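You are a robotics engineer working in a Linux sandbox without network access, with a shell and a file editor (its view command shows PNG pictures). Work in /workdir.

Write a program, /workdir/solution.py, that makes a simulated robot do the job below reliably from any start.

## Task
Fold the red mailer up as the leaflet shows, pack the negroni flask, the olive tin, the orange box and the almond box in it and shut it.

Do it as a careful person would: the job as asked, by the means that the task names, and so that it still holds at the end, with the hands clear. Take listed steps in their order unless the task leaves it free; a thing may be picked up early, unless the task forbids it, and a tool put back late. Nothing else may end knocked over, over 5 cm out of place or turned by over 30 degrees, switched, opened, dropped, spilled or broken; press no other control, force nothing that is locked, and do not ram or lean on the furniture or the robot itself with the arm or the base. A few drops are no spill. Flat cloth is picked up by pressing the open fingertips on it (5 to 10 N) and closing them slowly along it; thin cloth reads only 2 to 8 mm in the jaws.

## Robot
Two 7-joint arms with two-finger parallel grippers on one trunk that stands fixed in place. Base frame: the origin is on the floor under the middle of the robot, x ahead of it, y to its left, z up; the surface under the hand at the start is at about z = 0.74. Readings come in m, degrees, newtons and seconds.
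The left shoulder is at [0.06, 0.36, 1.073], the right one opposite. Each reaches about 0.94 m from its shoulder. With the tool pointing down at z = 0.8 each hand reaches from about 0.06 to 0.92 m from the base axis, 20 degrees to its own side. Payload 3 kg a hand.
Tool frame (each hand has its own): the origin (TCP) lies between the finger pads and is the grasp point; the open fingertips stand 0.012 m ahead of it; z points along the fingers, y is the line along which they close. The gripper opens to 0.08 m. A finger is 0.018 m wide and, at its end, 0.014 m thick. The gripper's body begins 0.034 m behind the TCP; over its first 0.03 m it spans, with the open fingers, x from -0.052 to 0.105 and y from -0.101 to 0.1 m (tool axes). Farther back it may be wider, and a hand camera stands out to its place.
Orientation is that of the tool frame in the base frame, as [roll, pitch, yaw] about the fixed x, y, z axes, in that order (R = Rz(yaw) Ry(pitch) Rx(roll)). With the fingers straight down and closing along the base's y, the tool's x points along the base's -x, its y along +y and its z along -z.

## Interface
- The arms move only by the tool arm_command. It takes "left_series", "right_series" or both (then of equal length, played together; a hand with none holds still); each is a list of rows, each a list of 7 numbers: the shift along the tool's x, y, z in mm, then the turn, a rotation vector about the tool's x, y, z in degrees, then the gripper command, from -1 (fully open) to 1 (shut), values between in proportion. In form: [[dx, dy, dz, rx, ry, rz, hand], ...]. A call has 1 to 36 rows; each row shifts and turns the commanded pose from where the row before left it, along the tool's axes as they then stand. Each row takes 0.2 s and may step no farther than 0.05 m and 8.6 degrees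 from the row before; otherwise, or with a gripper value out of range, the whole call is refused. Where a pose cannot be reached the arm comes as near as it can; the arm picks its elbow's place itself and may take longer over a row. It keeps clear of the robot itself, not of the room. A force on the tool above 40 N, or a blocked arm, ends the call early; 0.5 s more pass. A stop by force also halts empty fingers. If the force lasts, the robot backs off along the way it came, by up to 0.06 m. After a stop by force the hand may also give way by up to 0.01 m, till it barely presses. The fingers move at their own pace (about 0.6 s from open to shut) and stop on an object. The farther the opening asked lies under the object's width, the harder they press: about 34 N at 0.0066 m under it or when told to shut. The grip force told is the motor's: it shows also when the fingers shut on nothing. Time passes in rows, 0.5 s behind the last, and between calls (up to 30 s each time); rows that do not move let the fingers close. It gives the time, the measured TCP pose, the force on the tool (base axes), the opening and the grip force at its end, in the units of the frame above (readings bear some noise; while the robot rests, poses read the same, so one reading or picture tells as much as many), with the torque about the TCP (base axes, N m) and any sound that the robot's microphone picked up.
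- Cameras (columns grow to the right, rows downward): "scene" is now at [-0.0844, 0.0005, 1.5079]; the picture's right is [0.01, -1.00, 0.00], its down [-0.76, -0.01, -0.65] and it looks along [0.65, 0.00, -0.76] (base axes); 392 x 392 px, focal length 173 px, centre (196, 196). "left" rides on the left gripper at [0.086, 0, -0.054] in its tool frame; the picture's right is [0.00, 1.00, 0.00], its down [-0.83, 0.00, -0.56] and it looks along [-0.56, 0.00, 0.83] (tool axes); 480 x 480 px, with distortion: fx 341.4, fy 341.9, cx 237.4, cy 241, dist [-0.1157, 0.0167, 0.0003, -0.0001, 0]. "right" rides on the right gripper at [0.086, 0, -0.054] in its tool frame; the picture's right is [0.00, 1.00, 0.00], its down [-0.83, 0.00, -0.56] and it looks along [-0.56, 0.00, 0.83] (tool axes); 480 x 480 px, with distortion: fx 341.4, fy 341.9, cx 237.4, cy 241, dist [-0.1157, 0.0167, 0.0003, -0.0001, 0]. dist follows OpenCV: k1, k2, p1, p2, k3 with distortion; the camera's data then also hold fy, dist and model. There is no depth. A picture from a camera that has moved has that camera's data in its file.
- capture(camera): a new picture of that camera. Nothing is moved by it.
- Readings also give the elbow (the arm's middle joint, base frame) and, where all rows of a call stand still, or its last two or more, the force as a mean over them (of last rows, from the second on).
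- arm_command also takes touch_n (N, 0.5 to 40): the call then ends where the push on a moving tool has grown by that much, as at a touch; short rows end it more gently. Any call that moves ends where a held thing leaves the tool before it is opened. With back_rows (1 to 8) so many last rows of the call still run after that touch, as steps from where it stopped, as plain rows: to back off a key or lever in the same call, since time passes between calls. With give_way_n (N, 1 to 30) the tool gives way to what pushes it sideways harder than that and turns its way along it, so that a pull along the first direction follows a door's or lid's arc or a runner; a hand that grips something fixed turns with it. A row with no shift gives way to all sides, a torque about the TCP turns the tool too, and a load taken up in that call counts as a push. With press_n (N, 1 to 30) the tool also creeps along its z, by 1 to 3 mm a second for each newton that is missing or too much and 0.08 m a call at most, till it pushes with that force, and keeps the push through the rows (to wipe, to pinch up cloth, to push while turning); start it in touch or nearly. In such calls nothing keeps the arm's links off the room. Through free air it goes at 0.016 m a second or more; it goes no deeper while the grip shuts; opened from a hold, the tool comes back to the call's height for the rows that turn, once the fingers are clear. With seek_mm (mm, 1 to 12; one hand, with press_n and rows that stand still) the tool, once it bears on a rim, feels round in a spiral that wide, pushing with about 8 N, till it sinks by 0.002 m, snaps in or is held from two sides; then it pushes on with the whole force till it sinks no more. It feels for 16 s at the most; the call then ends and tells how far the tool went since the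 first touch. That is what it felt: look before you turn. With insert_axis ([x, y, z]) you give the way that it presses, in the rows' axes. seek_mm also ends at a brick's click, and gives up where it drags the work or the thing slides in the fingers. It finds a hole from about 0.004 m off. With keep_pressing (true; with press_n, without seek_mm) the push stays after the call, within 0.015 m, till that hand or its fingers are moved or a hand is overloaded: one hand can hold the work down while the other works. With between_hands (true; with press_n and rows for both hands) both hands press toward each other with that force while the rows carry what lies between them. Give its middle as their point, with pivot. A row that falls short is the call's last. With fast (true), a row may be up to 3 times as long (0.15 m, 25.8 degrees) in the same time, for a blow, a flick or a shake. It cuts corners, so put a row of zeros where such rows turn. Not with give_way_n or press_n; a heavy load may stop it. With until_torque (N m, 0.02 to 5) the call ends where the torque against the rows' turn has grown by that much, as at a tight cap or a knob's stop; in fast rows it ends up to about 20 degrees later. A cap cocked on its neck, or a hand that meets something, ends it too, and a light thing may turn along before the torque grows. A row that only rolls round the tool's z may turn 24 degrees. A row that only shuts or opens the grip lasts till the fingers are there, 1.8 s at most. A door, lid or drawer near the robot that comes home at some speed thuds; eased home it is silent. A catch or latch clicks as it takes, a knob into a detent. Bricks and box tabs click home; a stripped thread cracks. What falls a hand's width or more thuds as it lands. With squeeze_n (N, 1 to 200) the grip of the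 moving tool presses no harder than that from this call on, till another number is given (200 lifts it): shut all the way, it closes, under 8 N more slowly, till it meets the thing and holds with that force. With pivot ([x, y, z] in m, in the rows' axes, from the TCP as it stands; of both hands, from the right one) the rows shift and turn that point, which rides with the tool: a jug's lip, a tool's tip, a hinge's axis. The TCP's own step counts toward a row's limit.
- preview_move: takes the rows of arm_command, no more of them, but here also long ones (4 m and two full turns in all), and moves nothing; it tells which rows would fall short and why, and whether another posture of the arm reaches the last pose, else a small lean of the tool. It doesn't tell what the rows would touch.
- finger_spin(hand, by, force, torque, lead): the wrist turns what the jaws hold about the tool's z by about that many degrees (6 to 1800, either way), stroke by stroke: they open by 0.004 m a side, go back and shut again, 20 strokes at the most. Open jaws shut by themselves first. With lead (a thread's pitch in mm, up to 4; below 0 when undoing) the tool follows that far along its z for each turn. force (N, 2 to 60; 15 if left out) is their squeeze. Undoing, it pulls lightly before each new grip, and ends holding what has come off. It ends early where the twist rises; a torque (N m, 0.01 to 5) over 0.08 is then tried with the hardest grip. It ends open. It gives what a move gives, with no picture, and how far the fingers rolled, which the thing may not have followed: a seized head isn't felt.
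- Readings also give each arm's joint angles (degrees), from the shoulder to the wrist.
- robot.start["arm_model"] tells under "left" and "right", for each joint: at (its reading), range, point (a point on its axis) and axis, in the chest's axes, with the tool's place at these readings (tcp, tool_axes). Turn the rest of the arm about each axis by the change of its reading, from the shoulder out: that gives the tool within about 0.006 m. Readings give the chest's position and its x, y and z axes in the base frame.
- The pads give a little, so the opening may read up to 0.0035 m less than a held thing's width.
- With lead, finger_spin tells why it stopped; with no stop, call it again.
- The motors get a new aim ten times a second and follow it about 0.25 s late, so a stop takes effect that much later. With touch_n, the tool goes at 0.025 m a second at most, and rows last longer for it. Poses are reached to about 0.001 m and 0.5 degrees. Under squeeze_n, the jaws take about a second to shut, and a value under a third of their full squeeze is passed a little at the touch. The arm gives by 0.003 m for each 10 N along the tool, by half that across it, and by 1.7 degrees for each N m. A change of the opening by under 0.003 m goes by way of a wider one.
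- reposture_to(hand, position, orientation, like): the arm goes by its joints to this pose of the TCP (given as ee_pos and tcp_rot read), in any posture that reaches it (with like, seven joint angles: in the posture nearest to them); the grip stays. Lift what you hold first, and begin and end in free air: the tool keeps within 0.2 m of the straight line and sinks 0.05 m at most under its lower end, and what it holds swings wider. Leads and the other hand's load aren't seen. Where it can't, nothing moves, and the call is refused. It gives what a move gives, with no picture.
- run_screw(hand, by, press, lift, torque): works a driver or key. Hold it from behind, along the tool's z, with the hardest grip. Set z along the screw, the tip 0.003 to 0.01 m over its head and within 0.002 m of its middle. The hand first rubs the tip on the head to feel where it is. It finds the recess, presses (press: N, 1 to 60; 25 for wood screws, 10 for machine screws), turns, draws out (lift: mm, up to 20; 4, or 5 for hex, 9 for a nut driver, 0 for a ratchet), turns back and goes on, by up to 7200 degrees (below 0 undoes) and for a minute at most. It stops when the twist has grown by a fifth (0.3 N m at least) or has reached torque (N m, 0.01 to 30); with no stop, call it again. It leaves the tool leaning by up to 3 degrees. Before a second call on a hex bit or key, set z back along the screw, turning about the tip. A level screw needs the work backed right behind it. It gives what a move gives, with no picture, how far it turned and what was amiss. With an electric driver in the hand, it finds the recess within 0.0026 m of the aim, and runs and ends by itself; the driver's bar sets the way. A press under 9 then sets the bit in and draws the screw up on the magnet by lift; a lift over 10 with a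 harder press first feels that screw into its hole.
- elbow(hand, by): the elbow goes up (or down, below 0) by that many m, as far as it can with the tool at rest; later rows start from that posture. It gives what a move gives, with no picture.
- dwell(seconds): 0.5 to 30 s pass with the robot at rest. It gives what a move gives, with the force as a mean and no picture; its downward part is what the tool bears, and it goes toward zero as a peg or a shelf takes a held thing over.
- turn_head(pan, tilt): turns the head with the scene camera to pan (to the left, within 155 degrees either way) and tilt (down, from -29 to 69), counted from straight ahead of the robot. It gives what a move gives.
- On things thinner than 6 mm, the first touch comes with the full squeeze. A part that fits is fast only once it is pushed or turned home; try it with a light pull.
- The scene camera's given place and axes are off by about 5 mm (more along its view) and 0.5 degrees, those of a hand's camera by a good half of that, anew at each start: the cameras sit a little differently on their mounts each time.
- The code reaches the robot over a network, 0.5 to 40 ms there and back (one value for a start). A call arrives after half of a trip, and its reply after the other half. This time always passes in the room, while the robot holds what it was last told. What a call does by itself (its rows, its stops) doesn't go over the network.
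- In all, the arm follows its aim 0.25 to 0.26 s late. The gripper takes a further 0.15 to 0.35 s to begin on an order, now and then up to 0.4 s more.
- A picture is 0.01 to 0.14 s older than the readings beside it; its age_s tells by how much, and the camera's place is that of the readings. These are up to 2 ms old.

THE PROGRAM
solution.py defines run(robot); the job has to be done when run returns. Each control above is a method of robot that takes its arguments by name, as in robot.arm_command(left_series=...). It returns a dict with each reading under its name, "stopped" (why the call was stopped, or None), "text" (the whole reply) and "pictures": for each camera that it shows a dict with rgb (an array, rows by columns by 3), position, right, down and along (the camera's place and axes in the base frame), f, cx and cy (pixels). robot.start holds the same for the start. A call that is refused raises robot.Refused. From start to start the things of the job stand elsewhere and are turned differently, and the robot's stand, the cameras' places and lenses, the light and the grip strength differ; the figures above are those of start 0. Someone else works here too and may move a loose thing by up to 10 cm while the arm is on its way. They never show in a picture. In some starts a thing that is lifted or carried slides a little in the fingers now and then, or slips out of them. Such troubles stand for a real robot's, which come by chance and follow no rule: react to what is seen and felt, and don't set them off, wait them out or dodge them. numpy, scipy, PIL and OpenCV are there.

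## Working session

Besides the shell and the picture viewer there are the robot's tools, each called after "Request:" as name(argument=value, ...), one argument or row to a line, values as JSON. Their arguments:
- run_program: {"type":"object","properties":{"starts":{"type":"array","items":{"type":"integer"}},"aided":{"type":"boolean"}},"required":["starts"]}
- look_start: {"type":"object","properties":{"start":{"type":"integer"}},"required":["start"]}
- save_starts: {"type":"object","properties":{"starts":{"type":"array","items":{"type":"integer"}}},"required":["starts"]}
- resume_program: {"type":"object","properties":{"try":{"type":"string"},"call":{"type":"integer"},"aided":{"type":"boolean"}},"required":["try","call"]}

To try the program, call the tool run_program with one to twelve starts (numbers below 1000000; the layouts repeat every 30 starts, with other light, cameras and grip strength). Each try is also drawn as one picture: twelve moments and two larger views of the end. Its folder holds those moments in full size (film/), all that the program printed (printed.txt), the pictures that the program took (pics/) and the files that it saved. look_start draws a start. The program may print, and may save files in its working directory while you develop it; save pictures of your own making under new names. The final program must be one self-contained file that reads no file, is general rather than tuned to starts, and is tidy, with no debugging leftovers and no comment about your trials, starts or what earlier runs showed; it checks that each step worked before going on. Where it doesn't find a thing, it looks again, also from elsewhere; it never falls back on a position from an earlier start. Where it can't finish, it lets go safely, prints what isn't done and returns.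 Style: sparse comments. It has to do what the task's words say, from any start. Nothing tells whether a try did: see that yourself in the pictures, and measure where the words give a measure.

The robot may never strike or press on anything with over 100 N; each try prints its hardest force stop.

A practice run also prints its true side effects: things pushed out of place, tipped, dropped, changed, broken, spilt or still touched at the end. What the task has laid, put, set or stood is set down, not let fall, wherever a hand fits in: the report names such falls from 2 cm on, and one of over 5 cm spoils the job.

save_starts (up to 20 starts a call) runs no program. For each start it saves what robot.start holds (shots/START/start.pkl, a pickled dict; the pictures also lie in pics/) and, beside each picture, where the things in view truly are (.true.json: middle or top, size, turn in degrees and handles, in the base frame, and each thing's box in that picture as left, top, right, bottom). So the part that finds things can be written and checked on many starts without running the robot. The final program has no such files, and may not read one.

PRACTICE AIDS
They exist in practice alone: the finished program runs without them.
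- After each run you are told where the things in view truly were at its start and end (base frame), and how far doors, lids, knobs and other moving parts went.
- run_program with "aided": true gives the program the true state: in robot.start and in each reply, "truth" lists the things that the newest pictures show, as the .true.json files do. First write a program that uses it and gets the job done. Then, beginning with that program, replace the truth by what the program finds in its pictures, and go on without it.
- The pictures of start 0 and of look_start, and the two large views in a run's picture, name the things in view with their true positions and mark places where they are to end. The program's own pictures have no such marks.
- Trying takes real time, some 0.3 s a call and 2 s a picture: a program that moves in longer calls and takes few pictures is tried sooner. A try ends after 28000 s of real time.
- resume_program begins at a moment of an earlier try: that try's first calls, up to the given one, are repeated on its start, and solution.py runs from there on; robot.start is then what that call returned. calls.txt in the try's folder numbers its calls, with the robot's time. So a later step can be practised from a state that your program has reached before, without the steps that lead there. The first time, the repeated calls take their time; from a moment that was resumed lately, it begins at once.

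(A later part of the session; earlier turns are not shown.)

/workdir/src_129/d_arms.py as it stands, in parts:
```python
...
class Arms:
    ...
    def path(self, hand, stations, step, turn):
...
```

Request:
run_program(
  starts=[13,14,15,16,17,19,20,9],
  aided=true,
)

```text
start 13: the program ran to its end; ended at 731 s after 446 calls; force stops 0; side effects: none; picture: runs/130_start13/film.png
truly, at the start (base frame, m): red mailer middle [0.539, 0.025, 0.741], turned -110.0 degrees; negroni flask middle [0.726, 0.251, 0.749], turned -168.0 degrees; red mailer inside top [0.543, 0.024, 0.743], turned -110.0 degrees; olive tin middle [0.629, 0.337, 0.749], turned 82.0 degrees; orange box middle [0.618, -0.362, 0.749], turned -161.0 degrees; almond box middle [0.48, -0.393, 0.75], turned 56.0 degrees; red mailer right back ear middle [0.579, -0.118, 0.741], turned to 0.0 degrees (shut 90.0, open 0.0); red mailer left front ear middle [0.498, 0.169, 0.741], turned to -0.0 degrees (shut 90.0, open 0.0); red mailer right inner wall middle [0.473, -0.156, 0.741], turned to 0.0 degrees (shut 90.0, open 0.0); red mailer right wall top middle [0.484, -0.126, 0.741], turned to 0.0 degrees (shut 90.0, open 0.0); red mailer right outer wall middle [0.495, -0.095, 0.741], turned to -0.0 degrees (shut 90.0, open 0.0); red mailer left outer wall middle [0.583, 0.145, 0.741], turned to -0.0 degrees (shut 90.0, open 0.0); red mailer left wall top middle [0.594, 0.176, 0.741], turned to 0.0 degrees (shut 90.0, open 0.0); red mailer right lid wing middle [0.667, -0.138, 0.741], turned to 0.0 degrees (shut 90.0, open 0.0); red mailer left inner wall middle [0.605, 0.207, 0.741], turned to 0.0 degrees (shut 90.0, open 0.0); red mailer front wall middle [0.456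, 0.055, 0.741], turned to 0.0 degrees (shut 90.0, open 0.0)
truly, at the end (base frame, m): red mailer middle [0.539, 0.168, 0.741], turned -130.0 degrees; negroni flask middle [0.567, 0.193, 0.752], turned 139.0 degrees; red mailer inside top [0.542, 0.165, 0.743], turned -130.0 degrees; olive tin middle [0.623, 0.261, 0.749], turned 144.0 degrees; orange box middle [0.524, 0.137, 0.752], turned 140.0 degrees; almond box middle [0.51, 0.122, 0.771], turned -44.0 degrees; red mailer tuck flap middle [0.57, 0.141, 0.93], turned to 56.6 degrees (shut 90.0, open 0.0); red mailer left lid wing middle [0.657, 0.21, 0.859], turned to -3.1 degrees (shut 90.0, open 0.0); red mailer left wall top middle [0.6, 0.241, 0.801], turned to 81.3 degrees (shut 90.0, open 0.0); red mailer lid middle [0.586, 0.128, 0.858], turned to 1.5 degrees (shut 90.0, open 0.0); red mailer left front ear middle [0.575, 0.262, 0.77], turned to 89.5 degrees (shut 90.0, open 0.0); red mailer right lid wing middle [0.516, 0.045, 0.859], turned to 1.5 degrees (shut 90.0, open 0.0); red mailer left inner wall middle [0.598, 0.238, 0.773], turned to 97.9 degrees (shut 90.0, open 0.0); red mailer left outer wall middle [0.602, 0.243, 0.771], turned to 89.6 degrees (shut 90.0, open 0.0); red mailer front wall middle [0.493, 0.206, 0.771], turned to 89.4 degrees (shut 90.0, open 0.0); red mailer back wall middle [0.585, 0.129, 0.771], turned to 87.8 degrees (shut 90.0, open 0.0)
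truly, parts that move: red mailer right back ear turns from 90 (shut) to 0 (open) degrees: 0 at the start, -30.1 to 141.1 on the way, 89.5 at the end; red mailer left front ear turns from 90 (shut) to 0 (open) degrees: -0 at the start, -59 to 148.7 on the way, 89.5 at the end; red mailer right inner wall turns from 90 (shut) to 0 (open) degrees: 0 at the start, 0 to 109.8 on the way, 98.1 at the end; red mailer right wall top turns from 90 (shut) to 0 (open) degrees: 0 at the start, 0 to 95.7 on the way, 81.2 at the end; red mailer right outer wall turns from 90 (shut) to 0 (open) degrees: -0 at the start, -0.6 to 90.5 on the way, 89.6 at the end; red mailer left outer wall turns from 90 (shut) to 0 (open) degrees: -0 at the start, -1.5 to 90.4 on the way, 89.6 at the end; red mailer left wall top turns from 90 (shut) to 0 (open) degrees: 0 at the start, -0.1 to 98.3 on the way, 81.3 at the end; red mailer right lid wing turns from 90 (shut) to 0 (open) degrees: 0 at the start, 0 to 2.7 on the way, 1.5 at the end
Trouble: the lid's right wing didn't fold
Trouble: the lid's right wing didn't fold
Trouble: the lid's right wing didn't fold
FAILED fold the lid's right wing the lid's right wing didn't fold

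start 14: the program ran to its end; ended at 871 s after 546 calls; force stops 0; side effects: none; picture: runs/130_start14/film.png
truly, at the start (base frame, m): red mailer middle [0.511, -0.052, 0.741], turned -86.0 degrees; negroni flask middle [0.588, 0.373, 0.749], turned 129.0 degrees; red mailer inside top [0.515, -0.052, 0.743], turned -86.0 degrees; olive tin middle [0.765, 0.184, 0.749], turned 129.0 degrees; orange box middle [0.582, -0.336, 0.749], turned 66.0 degrees; almond box middle [0.712, -0.239, 0.75], turned -107.0 degrees; red mailer right inner wall middle [0.524, -0.245, 0.741], turned to 0.0 degrees (shut 90.0, open 0.0); red mailer right wall top middle [0.522, -0.212, 0.741], turned to 0.0 degrees (shut 90.0, open 0.0); red mailer right outer wall middle [0.52, -0.179, 0.741], turned to -0.0 degrees (shut 90.0, open 0.0); red mailer right back ear middle [0.606, -0.167, 0.741], turned to 0.0 degrees (shut 90.0, open 0.0); red mailer right front ear middle [0.432, -0.179, 0.741], turned to -0.0 degrees (shut 90.0, open 0.0); red mailer right lid wing middle [0.695, -0.148, 0.741], turned to 0.0 degrees (shut 90.0, open 0.0); red mailer left inner wall middle [0.498, 0.141, 0.741], turned to 0.0 degrees (shut 90.0, open 0.0); red mailer left wall top middle [0.5, 0.109, 0.741], turned to 0.0 degrees (shut 90.0, open 0.0); red mailer left back ear middle [0.59, 0.075, 0.741], turned to 0.0 degrees (shut 90.0, open 0.0); red mailer back wall middle [0.6, -0.046, 0.741], turned to -0.0 degrees (shut 90.0, open 0.0)
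truly, at the end (base frame, m): red mailer middle [0.594, -0.017, 0.741], turned -92.0 degrees; red mailer left wall top middle [0.597, 0.078, 0.801], turned to 89.2 degrees (shut 90.0, open 0.0); red mailer left lid wing middle [0.597, 0.069, 0.776], turned to 92.6 degrees (shut 90.0, open 0.0); red mailer left outer wall middle [0.598, 0.082, 0.771], turned to 89.5 degrees (shut 90.0, open 0.0); red mailer left inner wall middle [0.597, 0.074, 0.772], turned to 90.1 degrees (shut 90.0, open 0.0); red mailer right wall top middle [0.59, -0.112, 0.801], turned to 80.5 degrees (shut 90.0, open 0.0); red mailer right outer wall middle [0.59, -0.115, 0.771], turned to 89.6 degrees (shut 90.0, open 0.0); red mailer lid middle [0.594, -0.017, 0.798], turned to 91.0 degrees (shut 90.0, open 0.0); red mailer front wall middle [0.534, -0.015, 0.771], turned to 88.2 degrees (shut 90.0, open 0.0); red mailer tuck flap middle [0.537, -0.015, 0.77], turned to 88.6 degrees (shut 90.0, open 0.0); red mailer right inner wall middle [0.59, -0.108, 0.773], turned to 98.7 degrees (shut 90.0, open 0.0); red mailer back wall middle [0.652, -0.019, 0.771], turned to 91.3 degrees (shut 90.0, open 0.0)
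truly, parts that move: red mailer right inner wall turns from 90 (shut) to 0 (open) degrees: 0 at the start, 0 to 105.6 on the way, 98.7 at the end; red mailer right wall top turns from 90 (shut) to 0 (open) degrees: 0 at the start, 0 to 96 on the way, 80.5 at the end; red mailer right outer wall turns from 90 (shut) to 0 (open) degrees: -0 at the start, -0.5 to 90.6 on the way, 89.6 at the end; red mailer right back ear turns from 90 (shut) to 0 (open) degrees: 0 at the start, -31.5 to 139.9 on the way, 89.5 at the end; red mailer right front ear turns from 90 (shut) to 0 (open) degrees: -0 at the start, -60.1 to 149.9 on the way, 89.5 at the end; red mailer right lid wing turns from 90 (shut) to 0 (open) degrees: 0 at the start, 0 to 172 on the way, 92.5 at the end; red mailer left inner wall turns from 90 (shut) to 0 (open) degrees: 0 at the start, 0 to 106.6 on the way, 90.1 at the end; red mailer left wall top turns from 90 (shut) to 0 (open) degrees: 0 at the start, 0 to 97.4 on the way, 89.2 at the end
Trouble: the tabs don't click into their slots

start 15: the program ran to its end; ended at 556 s after 369 calls; force stops 0; side effects: parcel orange was dropped, not set down; orange box was let fall 6 cm into its place; picture: runs/130_start15/film.png
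truly, at the start (base frame, m): red mailer middle [0.494, -0.079, 0.741], turned -89.0 degrees; negroni flask middle [0.483, 0.219, 0.749], turned 116.0 degrees; red mailer inside top [0.498, -0.079, 0.743], turned -89.0 degrees; olive tin middle [0.688, 0.105, 0.749], turned -56.0 degrees; orange box middle [0.537, -0.531, 0.749], turned -124.0 degrees; almond box middle [0.507, -0.377, 0.75], turned 47.0 degrees; red mailer right inner wall middle [0.498, -0.272, 0.741], turned to 0.0 degrees (shut 90.0, open 0.0); red mailer right wall top middle [0.497, -0.24, 0.741], turned to 0.0 degrees (shut 90.0, open 0.0); red mailer left wall top middle [0.491, 0.082, 0.741], turned to 0.0 degrees (shut 90.0, open 0.0); red mailer left outer wall middle [0.492, 0.049, 0.741], turned to -0.0 degrees (shut 90.0, open 0.0); red mailer left inner wall middle [0.491, 0.114, 0.741], turned to 0.0 degrees (shut 90.0, open 0.0); red mailer left front ear middle [0.405, 0.041, 0.741], turned to -0.0 degrees (shut 90.0, open 0.0); red mailer right outer wall middle [0.496, -0.207, 0.741], turned to -0.0 degrees (shut 90.0, open 0.0); red mailer right back ear middle [0.583, -0.198, 0.741], turned to 0.0 degrees (shut 90.0, open 0.0); red mailer left back ear middle [0.579, 0.044, 0.741], turned to 0.0 degrees (shut 90.0, open 0.0); red mailer right front ear middle [0.409, -0.201, 0.741], turned to -0.0 degrees (shut 90.0, open 0.0)
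truly, at the end (base frame, m): red mailer middle [0.583, -0.009, 0.741], turned -89.0 degrees; negroni flask middle [0.591, 0.023, 0.752], turned -179.0 degrees; red mailer inside top [0.587, -0.009, 0.743], turned -89.0 degrees; olive tin middle [0.417, 0.456, 0.749], turned -1.0 degrees; orange box middle [0.586, -0.132, 0.749], turned -179.0 degrees; almond box middle [0.472, -0.456, 0.75], turned 0.0 degrees; red mailer tuck flap middle [0.653, -0.008, 0.941], turned to 0.7 degrees (shut 90.0, open 0.0); red mailer right lid wing middle [0.65, -0.117, 0.859], turned to 1.3 degrees (shut 90.0, open 0.0); red mailer left lid wing middle [0.647, 0.1, 0.859], turned to 1.3 degrees (shut 90.0, open 0.0); red mailer lid middle [0.649, -0.008, 0.858], turned to 1.0 degrees (shut 90.0, open 0.0); red mailer right wall top middle [0.584, -0.104, 0.801], turned to 80.2 degrees (shut 90.0, open 0.0); red mailer left wall top middle [0.582, 0.086, 0.801], turned to 81.9 degrees (shut 90.0, open 0.0); red mailer right inner wall middle [0.584, -0.101, 0.773], turned to 99.0 degrees (shut 90.0, open 0.0); red mailer right outer wall middle [0.584, -0.108, 0.771], turned to 89.6 degrees (shut 90.0, open 0.0); red mailer right front ear middle [0.551, -0.105, 0.77], turned to 89.5 degrees (shut 90.0, open 0.0); red mailer right back ear middle [0.619, -0.104, 0.771], turned to 89.5 degrees (shut 90.0, open 0.0)
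truly, parts that move: red mailer right inner wall turns from 90 (shut) to 0 (open) degrees: 0 at the start, 0 to 106.1 on the way, 99 at the end; red mailer right wall top turns from 90 (shut) to 0 (open) degrees: 0 at the start, 0 to 94.8 on the way, 80.2 at the end; red mailer left wall top turns from 90 (shut) to 0 (open) degrees: 0 at the start, -0.2 to 98.2 on the way, 81.9 at the end; red mailer left outer wall turns from 90 (shut) to 0 (open) degrees: -0 at the start, -1.1 to 90.4 on the way, 89.6 at the end; red mailer left inner wall turns from 90 (shut) to 0 (open) degrees: 0 at the start, 0 to 109.1 on the way, 97.4 at the end; red mailer left front ear turns from 90 (shut) to 0 (open) degrees: -0 at the start, -56 to 148.8 on the way, 89.5 at the end; red mailer right outer wall turns from 90 (shut) to 0 (open) degrees: -0 at the start, -0.2 to 90.5 on the way, 89.6 at the end; red mailer right back ear turns from 90 (shut) to 0 (open) degrees: 0 at the start, -30.5 to 143.1 on the way, 89.5 at the end
Trouble: can't find the orange box
Trouble: can't find the orange box
Trouble: can't find the orange box
FAILED pack the four things can't find the orange box

start 16: the program ran to its end; ended at 552 s after 369 calls; force stops 0; side effects: parcel orange was dropped, not set down; orange box was let fall 7 cm into its place; picture: runs/130_start16/film.png
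truly, at the start (base frame, m): red mailer middle [0.484, -0.066, 0.741], turned -89.0 degrees; negroni flask middle [0.538, 0.268, 0.749], turned 165.0 degrees; red mailer inside top [0.488, -0.066, 0.743], turned -89.0 degrees; olive tin middle [0.625, 0.176, 0.749], turned -91.0 degrees; orange box middle [0.506, -0.338, 0.749], turned -160.0 degrees; almond box middle [0.475, -0.489, 0.75], turned -18.0 degrees; red mailer right inner wall middle [0.486, -0.26, 0.741], turned to 0.0 degrees (shut 90.0, open 0.0); red mailer right wall top middle [0.486, -0.227, 0.741], turned to 0.0 degrees (shut 90.0, open 0.0); red mailer right outer wall middle [0.486, -0.194, 0.741], turned to -0.0 degrees (shut 90.0, open 0.0); red mailer right back ear middle [0.573, -0.187, 0.741], turned to 0.0 degrees (shut 90.0, open 0.0); red mailer right front ear middle [0.398, -0.188, 0.741], turned to -0.0 degrees (shut 90.0, open 0.0); red mailer left front ear middle [0.396, 0.054, 0.741], turned to -0.0 degrees (shut 90.0, open 0.0); red mailer left outer wall middle [0.483, 0.062, 0.741], turned to -0.0 degrees (shut 90.0, open 0.0); red mailer left wall top middle [0.483, 0.094, 0.741], turned to 0.0 degrees (shut 90.0, open 0.0); red mailer left inner wall middle [0.483, 0.127, 0.741], turned to 0.0 degrees (shut 90.0, open 0.0); red mailer right lid wing middle [0.662, -0.173, 0.741], turned to 0.0 degrees (shut 90.0, open 0.0)
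truly, at the end (base frame, m): red mailer middle [0.583, -0.012, 0.741], turned -90.0 degrees; negroni flask middle [0.591, 0.021, 0.752], turned 179.0 degrees; red mailer inside top [0.587, -0.012, 0.743], turned -90.0 degrees; olive tin middle [0.416, 0.456, 0.749], turned 0.0 degrees; orange box middle [0.587, -0.137, 0.749], turned 179.0 degrees; almond box middle [0.475, -0.489, 0.75], turned -18.0 degrees; red mailer tuck flap middle [0.649, -0.012, 0.941], turned to 0.7 degrees (shut 90.0, open 0.0); red mailer right lid wing middle [0.646, -0.121, 0.859], turned to 1.3 degrees (shut 90.0, open 0.0); red mailer left lid wing middle [0.647, 0.096, 0.859], turned to 1.3 degrees (shut 90.0, open 0.0); red mailer lid middle [0.647, -0.012, 0.858], turned to 1.1 degrees (shut 90.0, open 0.0); red mailer right wall top middle [0.582, -0.107, 0.801], turned to 80.0 degrees (shut 90.0, open 0.0); red mailer left wall top middle [0.583, 0.083, 0.801], turned to 81.1 degrees (shut 90.0, open 0.0); red mailer right inner wall middle [0.582, -0.103, 0.773], turned to 99.2 degrees (shut 90.0, open 0.0); red mailer right outer wall middle [0.582, -0.11, 0.771], turned to 89.6 degrees (shut 90.0, open 0.0); red mailer right front ear middle [0.549, -0.107, 0.77], turned to 89.5 degrees (shut 90.0, open 0.0); red mailer left outer wall middle [0.583, 0.087, 0.771], turned to 89.6 degrees (shut 90.0, open 0.0)
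truly, parts that move: red mailer right inner wall turns from 90 (shut) to 0 (open) degrees: 0 at the start, 0 to 109.7 on the way, 99.2 at the end; red mailer right wall top turns from 90 (shut) to 0 (open) degrees: 0 at the start, 0 to 97.9 on the way, 80 at the end; red mailer right outer wall turns from 90 (shut) to 0 (open) degrees: -0 at the start, -0.7 to 90.4 on the way, 89.6 at the end; red mailer right back ear turns from 90 (shut) to 0 (open) degrees: 0 at the start, -31 to 142.3 on the way, 89.5 at the end; red mailer right front ear turns from 90 (shut) to 0 (open) degrees: -0 at the start, -59.6 to 147.4 on the way, 89.5 at the end; red mailer left front ear turns from 90 (shut) to 0 (open) degrees: -0 at the start, -59.6 to 149.4 on the way, 89.5 at the end; red mailer left outer wall turns from 90 (shut) to 0 (open) degrees: -0 at the start, -1.4 to 90.4 on the way, 89.6 at the end; red mailer left wall top turns from 90 (shut) to 0 (open) degrees: 0 at the start, -0.1 to 98 on the way, 81.1 at the end
Trouble: can't find the orange box
Trouble: can't find the orange box
Trouble: can't find the orange box
FAILED pack the four things can't find the orange box

start 17: the program ran to its end; ended at 667 s after 460 calls; force stops 0; side effects: almond box was let fall 5 cm into its place; picture: runs/130_start17/film.png
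truly, at the start (base frame, m): red mailer middle [0.614, -0.158, 0.741], turned -89.0 degrees; negroni flask middle [0.583, 0.148, 0.749], turned 19.0 degrees; red mailer inside top [0.618, -0.158, 0.743], turned -89.0 degrees; olive tin middle [0.763, 0.081, 0.749], turned 68.0 degrees; orange box middle [0.796, -0.448, 0.749], turned -156.0 degrees; almond box middle [0.692, -0.44, 0.75], turned 15.0 degrees; red mailer left inner wall middle [0.61, 0.035, 0.741], turned to 0.0 degrees (shut 90.0, open 0.0); red mailer left wall top middle [0.611, 0.003, 0.741], turned to 0.0 degrees (shut 90.0, open 0.0); red mailer right front ear middle [0.53, -0.281, 0.741], turned to -0.0 degrees (shut 90.0, open 0.0); red mailer left front ear middle [0.525, -0.039, 0.741], turned to -0.0 degrees (shut 90.0, open 0.0); red mailer left outer wall middle [0.612, -0.03, 0.741], turned to -0.0 degrees (shut 90.0, open 0.0); red mailer right wall top middle [0.618, -0.319, 0.741], turned to 0.0 degrees (shut 90.0, open 0.0); red mailer right inner wall middle [0.618, -0.351, 0.741], turned to 0.0 degrees (shut 90.0, open 0.0); red mailer right outer wall middle [0.617, -0.286, 0.741], turned to -0.0 degrees (shut 90.0, open 0.0); red mailer left back ear middle [0.699, -0.035, 0.741], turned to 0.0 degrees (shut 90.0, open 0.0); red mailer front wall middle [0.526, -0.16, 0.741], turned to 0.0 degrees (shut 90.0, open 0.0)
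truly, at the end (base frame, m): red mailer middle [0.601, -0.012, 0.741], turned -89.0 degrees; negroni flask middle [0.606, 0.022, 0.752], turned 0.0 degrees; red mailer inside top [0.605, -0.012, 0.743], turned -89.0 degrees; olive tin middle [0.607, 0.024, 0.771], turned -179.0 degrees; orange box middle [0.611, -0.046, 0.752], turned 180.0 degrees; almond box middle [0.606, -0.134, 0.762], turned -6.0 degrees; red mailer tuck flap middle [0.669, -0.011, 0.941], turned to 0.7 degrees (shut 90.0, open 0.0); red mailer right lid wing middle [0.666, -0.12, 0.859], turned to 1.4 degrees (shut 90.0, open 0.0); red mailer left lid wing middle [0.665, 0.098, 0.859], turned to -1.3 degrees (shut 90.0, open 0.0); red mailer lid middle [0.666, -0.011, 0.858], turned to 0.9 degrees (shut 90.0, open 0.0); red mailer right wall top middle [0.602, -0.107, 0.801], turned to 81.2 degrees (shut 90.0, open 0.0); red mailer left wall top middle [0.6, 0.083, 0.801], turned to 81.5 degrees (shut 90.0, open 0.0); red mailer right inner wall middle [0.602, -0.103, 0.773], turned to 98.1 degrees (shut 90.0, open 0.0); red mailer right outer wall middle [0.602, -0.11, 0.771], turned to 89.6 degrees (shut 90.0, open 0.0); red mailer right back ear middle [0.637, -0.107, 0.771], turned to 89.5 degrees (shut 90.0, open 0.0); red mailer left outer wall middle [0.6, 0.087, 0.771], turned to 89.6 degrees (shut 90.0, open 0.0)
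truly, parts that move: red mailer left inner wall turns from 90 (shut) to 0 (open) degrees: 0 at the start, 0 to 109.7 on the way, 97.7 at the end; red mailer left wall top turns from 90 (shut) to 0 (open) degrees: 0 at the start, 0 to 98.5 on the way, 81.5 at the end; red mailer right front ear turns from 90 (shut) to 0 (open) degrees: -0 at the start, -60.3 to 151.3 on the way, 89.5 at the end; red mailer left front ear turns from 90 (shut) to 0 (open) degrees: -0 at the start, -62.2 to 150.1 on the way, 89.5 at the end; red mailer left outer wall turns from 90 (shut) to 0 (open) degrees: -0 at the start, -1.4 to 90.4 on the way, 89.6 at the end; red mailer right wall top turns from 90 (shut) to 0 (open) degrees: 0 at the start, 0 to 94.7 on the way, 81.2 at the end; red mailer right inner wall turns from 90 (shut) to 0 (open) degrees: 0 at the start, 0 to 107.7 on the way, 98.1 at the end; red mailer right outer wall turns from 90 (shut) to 0 (open) degrees: -0 at the start, -0.8 to 90.5 on the way, 89.6 at the end
Trouble: can't find the almond box
Trouble: can't find the almond box
Trouble: can't find the almond box
FAILED pack the four things can't find the almond box

start 19: the program ran to its end; ended at 674 s after 398 calls; force stops 0; side effects: orange box was let fall 4 cm into its place; picture: runs/130_start19/film.png
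truly, at the start (base frame, m): red mailer middle [0.624, -0.098, 0.741], turned 138.0 degrees; negroni flask middle [0.548, 0.143, 0.749], turned 168.0 degrees; red mailer inside top [0.621, -0.101, 0.743], turned 138.0 degrees; olive tin middle [0.628, 0.234, 0.749], turned -155.0 degrees; orange box middle [0.726, -0.37, 0.749], turned -159.0 degrees; almond box middle [0.581, -0.451, 0.75], turned 57.0 degrees; red mailer tuck flap middle [0.45, -0.29, 0.741], turned to -0.0 degrees (shut 90.0, open 0.0); red mailer lid middle [0.506, -0.228, 0.741], turned to -0.0 degrees (shut 90.0, open 0.0); red mailer right lid wing middle [0.425, -0.156, 0.741], turned to 0.0 degrees (shut 90.0, open 0.0); red mailer left lid wing middle [0.586, -0.302, 0.741], turned to 0.0 degrees (shut 90.0, open 0.0); red mailer back wall middle [0.564, -0.164, 0.741], turned to -0.0 degrees (shut 90.0, open 0.0); red mailer right back ear middle [0.475, -0.081, 0.741], turned to 0.0 degrees (shut 90.0, open 0.0); red mailer right front ear middle [0.592, 0.048, 0.741], turned to -0.0 degrees (shut 90.0, open 0.0); red mailer left back ear middle [0.655, -0.244, 0.741], turned to 0.0 degrees (shut 90.0, open 0.0); red mailer right outer wall middle [0.529, -0.012, 0.741], turned to -0.0 degrees (shut 90.0, open 0.0); red mailer front wall middle [0.683, -0.032, 0.741], turned to 0.0 degrees (shut 90.0, open 0.0)
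truly, at the end (base frame, m): red mailer middle [0.549, 0.168, 0.741], turned -133.0 degrees; negroni flask middle [0.574, 0.194, 0.752], turned 137.0 degrees; red mailer inside top [0.551, 0.165, 0.743], turned -133.0 degrees; olive tin middle [0.597, 0.29, 0.749], turned 138.0 degrees; orange box middle [0.525, 0.14, 0.752], turned 137.0 degrees; almond box middle [0.518, 0.122, 0.771], turned -45.0 degrees; red mailer tuck flap middle [0.579, 0.14, 0.929], turned to 57.5 degrees (shut 90.0, open 0.0); red mailer left lid wing middle [0.667, 0.206, 0.859], turned to 1.3 degrees (shut 90.0, open 0.0); red mailer left wall top middle [0.613, 0.237, 0.801], turned to 81.6 degrees (shut 90.0, open 0.0); red mailer lid middle [0.594, 0.125, 0.858], turned to 1.5 degrees (shut 90.0, open 0.0); red mailer left front ear middle [0.589, 0.26, 0.77], turned to 89.5 degrees (shut 90.0, open 0.0); red mailer right lid wing middle [0.52, 0.046, 0.859], turned to 1.5 degrees (shut 90.0, open 0.0); red mailer left inner wall middle [0.611, 0.235, 0.772], turned to 97.7 degrees (shut 90.0, open 0.0); red mailer left outer wall middle [0.615, 0.24, 0.771], turned to 89.6 degrees (shut 90.0, open 0.0); red mailer front wall middle [0.505, 0.208, 0.771], turned to 89.5 degrees (shut 90.0, open 0.0); red mailer back wall middle [0.593, 0.127, 0.771], turned to 87.8 degrees (shut 90.0, open 0.0)
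truly, parts that move: red mailer tuck flap turns from 90 (shut) to 0 (open) degrees: -0 at the start, -0 to 115.5 on the way, 57.5 at the end; red mailer lid turns from 90 (shut) to 0 (open) degrees: -0 at the start, -0 to 13 on the way, 1.5 at the end; red mailer right lid wing turns from 90 (shut) to 0 (open) degrees: 0 at the start, 0 to 2.7 on the way, 1.5 at the end; red mailer left lid wing turns from 90 (shut) to 0 (open) degrees: 0 at the start, -0.7 to 6 on the way, 1.3 at the end; red mailer back wall turns from 90 (shut) to 0 (open) degrees: -0 at the start, -0.2 to 150.8 on the way, 87.8 at the end; red mailer right back ear turns from 90 (shut) to 0 (open) degrees: 0 at the start, -34.4 to 141.1 on the way, 89.5 at the end; red mailer right front ear turns from 90 (shut) to 0 (open) degrees: -0 at the start, -60.4 to 150.7 on the way, 89.5 at the end; red mailer left back ear turns from 90 (shut) to 0 (open) degrees: 0 at the start, -34.4 to 151.8 on the way, 89.5 at the end
Trouble: the lid's right wing didn't fold
Trouble: the lid's right wing didn't fold
Trouble: the lid's right wing didn't fold
FAILED fold the lid's right wing the lid's right wing didn't fold

start 20: the program ran to its end; ended at 791 s after 474 calls; force stops 0; side effects: parcel almonds was dropped, not set down; almond box was let fall 6 cm into its place; picture: runs/130_start20/film.png
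truly, at the start (base frame, m): red mailer middle [0.55, 0.012, 0.741], turned -118.0 degrees; negroni flask middle [0.655, 0.39, 0.749], turned -53.0 degrees; red mailer inside top [0.553, 0.01, 0.743], turned -118.0 degrees; olive tin middle [0.744, 0.269, 0.749], turned -104.0 degrees; orange box middle [0.597, -0.293, 0.749], turned -34.0 degrees; almond box middle [0.615, -0.42, 0.75], turned 142.0 degrees; red mailer left inner wall middle [0.64, 0.183, 0.741], turned to 0.0 degrees (shut 90.0, open 0.0); red mailer left wall top middle [0.625, 0.154, 0.741], turned to 0.0 degrees (shut 90.0, open 0.0); red mailer left front ear middle [0.529, 0.16, 0.741], turned to -0.0 degrees (shut 90.0, open 0.0); red mailer right inner wall middle [0.46, -0.159, 0.741], turned to 0.0 degrees (shut 90.0, open 0.0); red mailer left outer wall middle [0.609, 0.125, 0.741], turned to -0.0 degrees (shut 90.0, open 0.0); red mailer right wall top middle [0.475, -0.131, 0.741], turned to 0.0 degrees (shut 90.0, open 0.0); red mailer right outer wall middle [0.49, -0.101, 0.741], turned to -0.0 degrees (shut 90.0, open 0.0); red mailer right back ear middle [0.571, -0.136, 0.741], turned to 0.0 degrees (shut 90.0, open 0.0); red mailer left back ear middle [0.683, 0.079, 0.741], turned to 0.0 degrees (shut 90.0, open 0.0); red mailer front wall middle [0.472, 0.053, 0.741], turned to 0.0 degrees (shut 90.0, open 0.0)
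truly, at the end (base frame, m): red mailer middle [0.532, -0.183, 0.741], turned -55.0 degrees; negroni flask middle [0.517, -0.156, 0.752], turned 35.0 degrees; red mailer inside top [0.535, -0.181, 0.743], turned -55.0 degrees; olive tin middle [0.504, -0.122, 0.764], turned 35.0 degrees; orange box middle [0.552, -0.209, 0.752], turned 35.0 degrees; almond box middle [0.576, -0.249, 0.765], turned -145.0 degrees; red mailer tuck flap middle [0.561, -0.162, 0.929], turned to 55.8 degrees (shut 90.0, open 0.0); red mailer right lid wing middle [0.612, -0.232, 0.859], turned to 92.9 degrees (shut 90.0, open 0.0); red mailer right wall top middle [0.587, -0.261, 0.801], turned to 80.7 degrees (shut 90.0, open 0.0); red mailer lid middle [0.58, -0.149, 0.858], turned to 1.5 degrees (shut 90.0, open 0.0); red mailer right front ear middle [0.559, -0.28, 0.77], turned to 89.5 degrees (shut 90.0, open 0.0); red mailer left lid wing middle [0.517, -0.061, 0.859], turned to 1.4 degrees (shut 90.0, open 0.0); red mailer right inner wall middle [0.584, -0.258, 0.773], turned to 98.5 degrees (shut 90.0, open 0.0); red mailer right outer wall middle [0.588, -0.264, 0.771], turned to 89.6 degrees (shut 90.0, open 0.0); red mailer front wall middle [0.483, -0.217, 0.771], turned to 89.2 degrees (shut 90.0, open 0.0); red mailer left wall top middle [0.477, -0.105, 0.801], turned to 81.2 degrees (shut 90.0, open 0.0)
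truly, parts that move: red mailer left inner wall turns from 90 (shut) to 0 (open) degrees: 0 at the start, 0 to 109.2 on the way, 98 at the end; red mailer left wall top turns from 90 (shut) to 0 (open) degrees: 0 at the start, -0.1 to 98.2 on the way, 81.2 at the end; red mailer left front ear turns from 90 (shut) to 0 (open) degrees: -0 at the start, -61.4 to 149.2 on the way, 89.5 at the end; red mailer right inner wall turns from 90 (shut) to 0 (open) degrees: 0 at the start, 0 to 105.5 on the way, 98.5 at the end; red mailer left outer wall turns from 90 (shut) to 0 (open) degrees: -0 at the start, -2.1 to 90.4 on the way, 89.6 at the end; red mailer right wall top turns from 90 (shut) to 0 (open) degrees: 0 at the start, 0 to 98.2 on the way, 80.7 at the end; red mailer right outer wall turns from 90 (shut) to 0 (open) degrees: -0 at the start, -0.6 to 90.5 on the way, 89.6 at the end; red mailer right back ear turns from 90 (shut) to 0 (open) degrees: 0 at the start, -31 to 142 on the way, 89.5 at the end
Trouble: the lid's left wing didn't fold
Trouble: the lid's left wing didn't fold
Trouble: the lid's left wing didn't fold
FAILED fold the lid's left wing the lid's left wing didn't fold

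start 9: the program ran to its end; ended at 597 s after 410 calls; force stops 0; side effects: parcel orange was dropped, not set down; olive tin was let fall 5 cm into its place; orange box was let fall 7 cm into its place; picture: runs/130_start9/film.png
truly, at the start (base frame, m): red mailer middle [0.558, -0.069, 0.741], turned -113.0 degrees; negroni flask middle [0.62, 0.362, 0.749], turned 163.0 degrees; red mailer inside top [0.562, -0.07, 0.743], turned -113.0 degrees; olive tin middle [0.677, 0.205, 0.749], turned 125.0 degrees; orange box middle [0.712, -0.36, 0.749], turned -31.0 degrees; almond box middle [0.505, -0.383, 0.75], turned 136.0 degrees; red mailer left inner wall middle [0.635, 0.108, 0.741], turned to 0.0 degrees (shut 90.0, open 0.0); red mailer left wall top middle [0.622, 0.079, 0.741], turned to 0.0 degrees (shut 90.0, open 0.0); red mailer left front ear middle [0.526, 0.077, 0.741], turned to -0.0 degrees (shut 90.0, open 0.0); red mailer right back ear middle [0.59, -0.215, 0.741], turned to 0.0 degrees (shut 90.0, open 0.0); red mailer right inner wall middle [0.482, -0.246, 0.741], turned to 0.0 degrees (shut 90.0, open 0.0); red mailer left outer wall middle [0.609, 0.049, 0.741], turned to -0.0 degrees (shut 90.0, open 0.0); red mailer right wall top middle [0.494, -0.217, 0.741], turned to 0.0 degrees (shut 90.0, open 0.0); red mailer right lid wing middle [0.677, -0.239, 0.741], turned to 0.0 degrees (shut 90.0, open 0.0); red mailer right outer wall middle [0.507, -0.186, 0.741], turned to -0.0 degrees (shut 90.0, open 0.0); red mailer left back ear middle [0.686, 0.008, 0.741], turned to 0.0 degrees (shut 90.0, open 0.0)
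truly, at the end (base frame, m): red mailer middle [0.604, -0.012, 0.741], turned -90.0 degrees; negroni flask middle [0.611, 0.021, 0.752], turned 180.0 degrees; red mailer inside top [0.608, -0.012, 0.743], turned -90.0 degrees; olive tin middle [0.585, 0.127, 0.763], turned -161.0 degrees; orange box middle [0.608, -0.061, 0.752], turned 0.0 degrees; almond box middle [0.545, -0.456, 0.75], turned -180.0 degrees; red mailer tuck flap middle [0.672, -0.012, 0.941], turned to 0.6 degrees (shut 90.0, open 0.0); red mailer left lid wing middle [0.67, 0.097, 0.859], turned to -3.7 degrees (shut 90.0, open 0.0); red mailer right lid wing middle [0.668, -0.12, 0.859], turned to 1.3 degrees (shut 90.0, open 0.0); red mailer lid middle [0.669, -0.012, 0.858], turned to 1.1 degrees (shut 90.0, open 0.0); red mailer left wall top middle [0.603, 0.083, 0.801], turned to 80.7 degrees (shut 90.0, open 0.0); red mailer right wall top middle [0.604, -0.107, 0.801], turned to 80.6 degrees (shut 90.0, open 0.0); red mailer left front ear middle [0.569, 0.083, 0.771], turned to 89.5 degrees (shut 90.0, open 0.0); red mailer right front ear middle [0.569, -0.107, 0.771], turned to 89.5 degrees (shut 90.0, open 0.0); red mailer left inner wall middle [0.603, 0.08, 0.773], turned to 98.5 degrees (shut 90.0, open 0.0); red mailer left outer wall middle [0.603, 0.087, 0.771], turned to 89.6 degrees (shut 90.0, open 0.0)
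truly, parts that move: red mailer left inner wall turns from 90 (shut) to 0 (open) degrees: 0 at the start, 0 to 111.3 on the way, 98.5 at the end; red mailer left wall top turns from 90 (shut) to 0 (open) degrees: 0 at the start, -0.1 to 98.1 on the way, 80.7 at the end; red mailer left front ear turns from 90 (shut) to 0 (open) degrees: -0 at the start, -54.4 to 153.3 on the way, 89.5 at the end; red mailer right back ear turns from 90 (shut) to 0 (open) degrees: 0 at the start, -29.4 to 136.6 on the way, 89.5 at the end; red mailer right inner wall turns from 90 (shut) to 0 (open) degrees: 0 at the start, 0 to 108.9 on the way, 98.6 at the end; red mailer left outer wall turns from 90 (shut) to 0 (open) degrees: -0 at the start, -1.3 to 90.4 on the way, 89.6 at the end; red mailer right wall top turns from 90 (shut) to 0 (open) degrees: 0 at the start, 0 to 97.7 on the way, 80.6 at the end; red mailer right lid wing turns from 90 (shut) to 0 (open) degrees: 0 at the start, 0 to 4.5 on the way, 1.3 at the end
Trouble: can't find the olive tin
Trouble: can't find the olive tin
Trouble: can't find the olive tin
FAILED pack the four things can't find the olive tin
```

```bash
cd /workdir; for d in runs/130_*; do echo $d; grep -E "== DROP| IN |LET GO|FAILED|DONE|STOP" $d/trace.txt | grep -v "left the tool" | cut -c1-190; done
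```

```text
runs/130_start13
 IN negroni flask [-32. 8.] | neg[-32 7 12]y-0t0 oli[-464 -57 9]y-0t0 ora[445 56 9]y-1t0 alm[446 -62 10]y-0t0
== DROP orange box 139
 IN orange box None | neg[-32 7 12]y-0t0 oli[-464 -57 9]y-0t0 ora[157 1 9]y2t180 alm[446 -62 10]y-0t0
 IN orange box [32. -2.] | neg[-32 7 12]y-0t0 oli[-464 -57 9]y-0t0 ora[34 9 12]y-0t180 alm[446 -61 10]y-0t0
== DROP olive tin 126
 IN olive tin [32. 24.] | neg[-32 7 12]y-0t0 oli[-240 4 9]y-1t0 ora[34 9 12]y-0t180 alm[446 -61 10]y-0t0
 IN almond box [34. 8.] | neg[-33 7 12]y-0t0 oli[-241 4 9]y-1t0 ora[33 9 12]y-0t180 alm[34 6 31]y-0t0
== LET GO Failed("the lid's right wing didn't fold")
== LET GO Failed("the lid's right wing didn't fold")
== LET GO Failed("the lid's right wing didn't fold")
== FAILED the lid's right wing didn't fold
runs/130_start14
== LET GO Failed("the tabs don't click into their slots")
== DROP negroni flask 135
 IN negroni flask None | neg[-169 9 9]y8t180 oli[-468 69 9]y1t0 ora[443 -65 9]y-0t0 alm[442 53 10]y-0t0
 IN negroni flask None | neg[-33 5 12]y-0t180 oli[-476 70 9]y1t0 ora[435 -65 9]y-0t0 alm[433 53 10]y-0t0
 IN orange box [32. -4.] | neg[-33 5 12]y-0t180 oli[-476 70 9]y1t0 ora[33 3 12]y1t0 alm[434 53 10]y-0t0
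 IN olive tin [-36. 10.] | neg[-33 5 12]y-0t180 oli[-36 7 31]y-0t0 ora[33 3 12]y1t0 alm[434 53 10]y-0t0
== DROP almond box 111
 IN almond box None | neg[-33 5 12]y-0t180 oli[-36 7 31]y-0t0 ora[33 3 12]y1t0 alm[160 17 10]y-1t180
 IN almond box [38. 8.] | neg[-33 5 12]y-0t180 oli[-36 7 31]y-0t0 ora[33 4 12]y1t0 alm[36 4 31]y1t180
== DONE call 546 real 1005s robot 871s
runs/130_start15
 IN negroni flask [-32. 10.] | neg[-32 7 12]y0t0 oli[-467 -162 9]y-2t0 ora[522 -52 9]y55t0 alm[446 -116 10]y-1t0
== DROP orange box 148
 IN orange box None | neg[-32 7 12]y0t0 oli[-467 -162 9]y-2t0 ora[123 1 9]y0t0 alm[446 -116 10]y-1t0
== LET GO Failed("can't find the orange box")
== LET GO Failed("can't find the orange box")
== LET GO Failed("can't find the orange box")
== FAILED can't find the orange box
runs/130_start16
 IN negroni flask [-34. 10.] | neg[-33 6 12]y-1t0 oli[-467 -172 9]y0t0 ora[442 5 9]y0t0 alm[477 -107 10]y-18t0
== DROP orange box 137
 IN orange box None | neg[-33 6 12]y-1t0 oli[-467 -172 9]y0t0 ora[125 3 9]y-1t0 alm[477 -107 10]y-18t0
== LET GO Failed("can't find the orange box")
== LET GO Failed("can't find the orange box")
== LET GO Failed("can't find the orange box")
== FAILED can't find the orange box
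runs/130_start17
== DROP negroni flask 143
 IN negroni flask None | neg[-196 13 9]y9t180 oli[-463 83 9]y-0t0 ora[440 193 9]y24t0 alm[432 89 10]y15t0
 IN negroni flask None | neg[-33 3 12]y-0t180 oli[-466 85 9]y-0t0 ora[438 191 9]y24t0 alm[429 87 10]y15t0
 IN orange box [32. 0.] | neg[-34 3 12]y-0t180 oli[-466 86 9]y-0t0 ora[35 8 12]y-0t0 alm[429 86 10]y15t0
 IN olive tin [-34. 10.] | neg[-34 3 12]y-0t180 oli[-36 4 31]y1t0 ora[35 8 12]y-0t0 alm[429 86 10]y15t0
== DROP almond box 106
 IN almond box None | neg[-34 3 12]y-0t180 oli[-36 4 31]y1t0 ora[35 8 12]y-0t0 alm[122 2 22]y-6t90
== LET GO Failed("can't find the almond box")
== LET GO Failed("can't find the almond box")
== LET GO Failed("can't find the almond box")
== FAILED can't find the almond box
runs/130_start19
 IN negroni flask [-32. 6.] | neg[-32 3 12]y0t0 oli[-466 -71 9]y0t0 ora[440 -145 9]y0t0 alm[438 -24 10]y57t0
== DROP orange box 107
 IN orange box [72. 4.] | neg[-32 3 12]y0t0 oli[-466 -71 9]y0t0 ora[68 2 26]y-1t90 alm[438 -24 10]y57t0
 IN orange box [34. -8.] | neg[-33 3 12]y0t0 oli[-466 -71 9]y0t0 ora[35 1 12]y0t180 alm[438 -24 10]y57t0
== DROP olive tin 114
 IN olive tin [36. -22.] | neg[-32 3 12]y0t0 oli[-259 -32 9]y-18t0 ora[36 1 12]y0t180 alm[439 -23 10]y57t0
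 IN almond box [38. 12.] | neg[-33 3 12]y0t0 oli[-260 -32 9]y-18t0 ora[35 1 12]y0t180 alm[36 7 31]y0t0
== LET GO Failed("the lid's right wing didn't fold")
== LET GO Failed("the lid's right wing didn't fold")
== LET GO Failed("the lid's right wing didn't fold")
== FAILED the lid's right wing didn't fold
runs/130_start20
== DROP negroni flask 135
 IN negroni flask None | neg[-117 -3 9]y1t0 oli[-462 68 9]y-0t0 ora[449 51 9]y-0t0 alm[446 -69 10]y-0t0
 IN negroni flask [-36. -12.] | neg[-34 2 12]y0t0 oli[-466 73 9]y-1t0 ora[444 47 9]y-1t0 alm[441 -73 10]y-1t0
 IN orange box [32. 0.] | neg[-34 2 12]y0t0 oli[-466 73 9]y-1t0 ora[34 5 12]y0t0 alm[441 -73 10]y-1t0
 IN olive tin [-36. 8.] | neg[-34 2 12]y0t0 oli[-35 5 31]y0t0 ora[34 5 12]y0t0 alm[441 -73 10]y-1t0
== DROP almond box 123
 IN almond box [62. 6.] | neg[-34 2 12]y0t0 oli[-35 5 31]y0t0 ora[33 5 12]y0t0 alm[65 2 26]y0t133
 IN almond box [60. 8.] | neg[-34 2 12]y0t0 oli[-35 5 31]y0t0 ora[31 5 12]y0t0 alm[64 3 26]y0t134
 IN almond box [60. 6.] | neg[-34 2 12]y0t0 oli[-35 5 31]y0t0 ora[30 6 12]y0t0 alm[64 4 25]y0t140
 IN almond box [78. 14.] | neg[-35 3 12]y0t0 oli[-35 5 31]y0t0 ora[29 6 12]y0t0 alm[77 4 25]y0t90
== LET GO Failed("the lid's left wing didn't fold")
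== LET GO Failed("the lid's left wing didn't fold")
== LET GO Failed("the lid's left wing didn't fold")
== FAILED the lid's left wing didn't fold
runs/130_start9
 IN negroni flask [-34. 12.] | neg[-33 6 12]y0t0 oli[-467 64 9]y1t0 ora[443 64 9]y-1t0 alm[444 -59 10]y0t0
== DROP orange box 125
 IN orange box [40. 0.] | neg[-33 6 12]y0t0 oli[-467 64 9]y1t0 ora[49 3 12]y0t0 alm[444 -59 10]y0t0
== DROP olive tin 127
 IN olive tin None | neg[-34 7 12]y0t0 oli[-140 -20 23]y19t90 ora[48 4 12]y0t0 alm[443 -59 10]y0t0
== LET GO Failed("can't find the olive tin")
== LET GO Failed("can't find the olive tin")
== LET GO Failed("can't find the olive tin")
== FAILED can't find the olive tin
```

```bash
cd /workdir && sed -n '/^def blobs/,/^def find_thing/p' src/c_vision.py; sed -n '/-------- the lid/,/def shut/p' src/e_job.py; grep -n "def hold_flat" -A10 src/e_job.py; grep -A14 "IN almond box \[62" runs/130_start20/trace.txt | cut -c1-120 | head -7; python3 - <<'E'
import cv2,glob,numpy as np,os
ims=[]
for d,h in (('15','right'),('17','right'),('9','left')):
    fs=sorted(glob.glob(f'runs/130_start{d}/pics/*_{h}.png'))[-7:-1]
    for f in fs:
        im=cv2.resize(cv2.imread(f),(250,250)); cv2.putText(im,d+' '+os.path.basename(f)[:5],(5,20),0,0.6,(0,255,255),2); ims.append(im)
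cv2.imwrite('dev/v.png',np.vstack([np.hstack(ims[i:i+6]) for i in range(0,18,6)]))
E
```

```text
def blobs(view, name, hidden):
    """Outlines of patches of the thing's colour, each with the share of its rim that is blurred."""
    colour = np.float32(view.coloured(name))
    contrast = [cv2.morphologyEx(np.float32(image), cv2.MORPH_GRADIENT, np.ones((5, 5)))
                for image in (colour / 0.45, view.light / 0.3)]
    shown = view.clear.copy()
    for solid in hidden:
        hull = cv2.convexHull(np.int32(view.project(solid)))
        cv2.fillPoly(shown, [hull], 0)
        cv2.polylines(shown, [hull], True, 0, 5)
    inside = cv2.erode(view.clear, np.ones((5, 5)), borderValue=0)
    for level in (0.45, 0.7, 1, 1.35, 1.7):
        mask = cv2.morphologyEx(np.uint8(colour * shown > level), cv2.MORPH_CLOSE, np.ones((5, 5)))
        for contour in cv2.findContours(mask, cv2.RETR_EXTERNAL, cv2.CHAIN_APPROX_NONE)[0]:
            rim = np.float32(contour[:, 0])
            if cv2.contourArea(cv2.convexHull(rim)) > 250 and sample(inside, rim).mean() > 0.93:
                yield rim, mask, (sample(np.maximum(*contrast), rim) < 1).mean()


def find_thing(views, name, hidden):
    # -------- the lid

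    def fold_tuck(self):
        """Leaves the flap springy: pressing on the front wall, it is what keeps the lid shut."""
        arms = self.arms

        def at_wing(x, opening, z=130):
            return from_side(-1, x, 57.5, z, 75, opening)

        def bend(angle, above=0):
            out, y = lid_flap_grip(angle, 52)
            return at(-62, y, 173 + out + above, tool(0, 8), 52)

        arms.go("left", at(-220, -20, 160), at_wing(220, 52))
        arms.move(left=[at_wing(110, 52)], right=[at(150, 0, 255, tool(0), 52), bend(-30, 50)])
        arms.go("left", at_wing(110, 12), jaws(0), *PAUSE * 2, at_wing(110, 0, 126.5))
        self.check_pinch("left")
        arms.go("right", bend(-30), *map(bend, arc(-30, 112, 6.5)))
        arms.go("right", *map(bend, arc(112, 40, 12)), bend(40, 45), at(200, -20, 250))
        arms.go("left", at_wing(110, 40), *PAUSE, at_wing(220, 40))
        self.look_at_box("tuck", "back")

    def fold_wing(self, hand):
        """The other hand holds the mailer down by its contents meanwhile."""
        arms, m, other = self.arms, SIDE[hand], OTHER[hand]

        def reach(x, y, opening=54):
            return from_side(m, x, y, 116, 70, opening)

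        def bend(angle):
            out, y = lid_flap_grip(angle, 54)
            return reach(90 + out, y)

        arms.move(**{other: [at(-200 * m, -70, 150, tool(270, 25), 0), at(-34 * m, -45, 110), at(-34 * m, -15, 56)],
                     hand: [at(220 * m, -20, 160), reach(220, 30), reach(190, 124)]})
        arms.go(other, at(-34 * m, -15, 38), step=3, touch_n=4)
        arms.bear_down(other, 14, 5)
        arms.go(hand, reach(128, 124), reach(127, 118))
        arms.go(hand, *map(bend, arc(-27, 95, 7)))
        arms.go(hand, reach(56, 56), step=5)
        arms.go(hand, reach(56, 56, 30), *PAUSE, jaws(0), *PAUSE, *PAUSE)
        doubled = arms.opening(hand) > 4.5
        arms.go(hand, reach(56, 56, 70), *PAUSE, reach(130, 56, 70), reach(220, 30, 70))
        self.ease_off(other, 12)
        arms.go(other, at(-34 * m, -45, 110), at(-200 * m, -70, 150))
        if not doubled:
            raise Failed(f"the lid's {hand} wing didn't fold")
        self.folds[hand + " wing"] = 93
        self.look_at_box(None, "back")

    def shut(self):
461:    def hold_flat(self, hand, x, y, azimuth, lean, opening, force):
462-        arms, z = self.arms, CARD + 9 * sind(lean)
463-        arms.go(hand, at(x, y, z + 25, tool(azimuth, lean), opening), at(x, y, z + 6))
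464-        arms.go(hand, at(x, y, z + 0.5), step=2.5)
465-        arms.go(hand, at(x, y, z - force / 4), step=1.6)
466-        arms.bear_down(hand, force, 3)
467-
468-    def ease_off(self, hand, lift=25):
469-        place = self.arms.place(hand)
470-        self.arms.go(hand, at(*(place + 4 * UP)), step=4)
471-        self.arms.go(hand, at(*(place + lift * UP)))
 IN almond box [62. 6.] | neg[-34 2 12]y0t0 oli[-35 5 31]y0t0 ora[33 5 12]y0t0 alm[65 2 26]y0t133
354 draw_from_wall:1442 R[62 5 68]F[0 0 0]w0 box[1 -1 0]+0t0 
355 draw_from_wall:1443 R[62 4 49]F[-1 0 0]w0 box[1 -1 0]+0t0 alm[3 -5 25]t142 
356 draw_from_wall:1444 R[38 5 42]F[2 0 5]w0 box[1 -1 0]+0t0 ora[2 7 30]t0 alm[2 -18 11]t180 
357 rise:905<look_in:1435 R[36 4 91]F[-1 -1 0]w0 box[1 -1 0]+0t0 
358 look_in:1436 R[36 -26 150]F[0 0 0]w50 box[1 -1 0]+0t0 
 PACKED 359 almond box [1404 2952 1752 2716]
```

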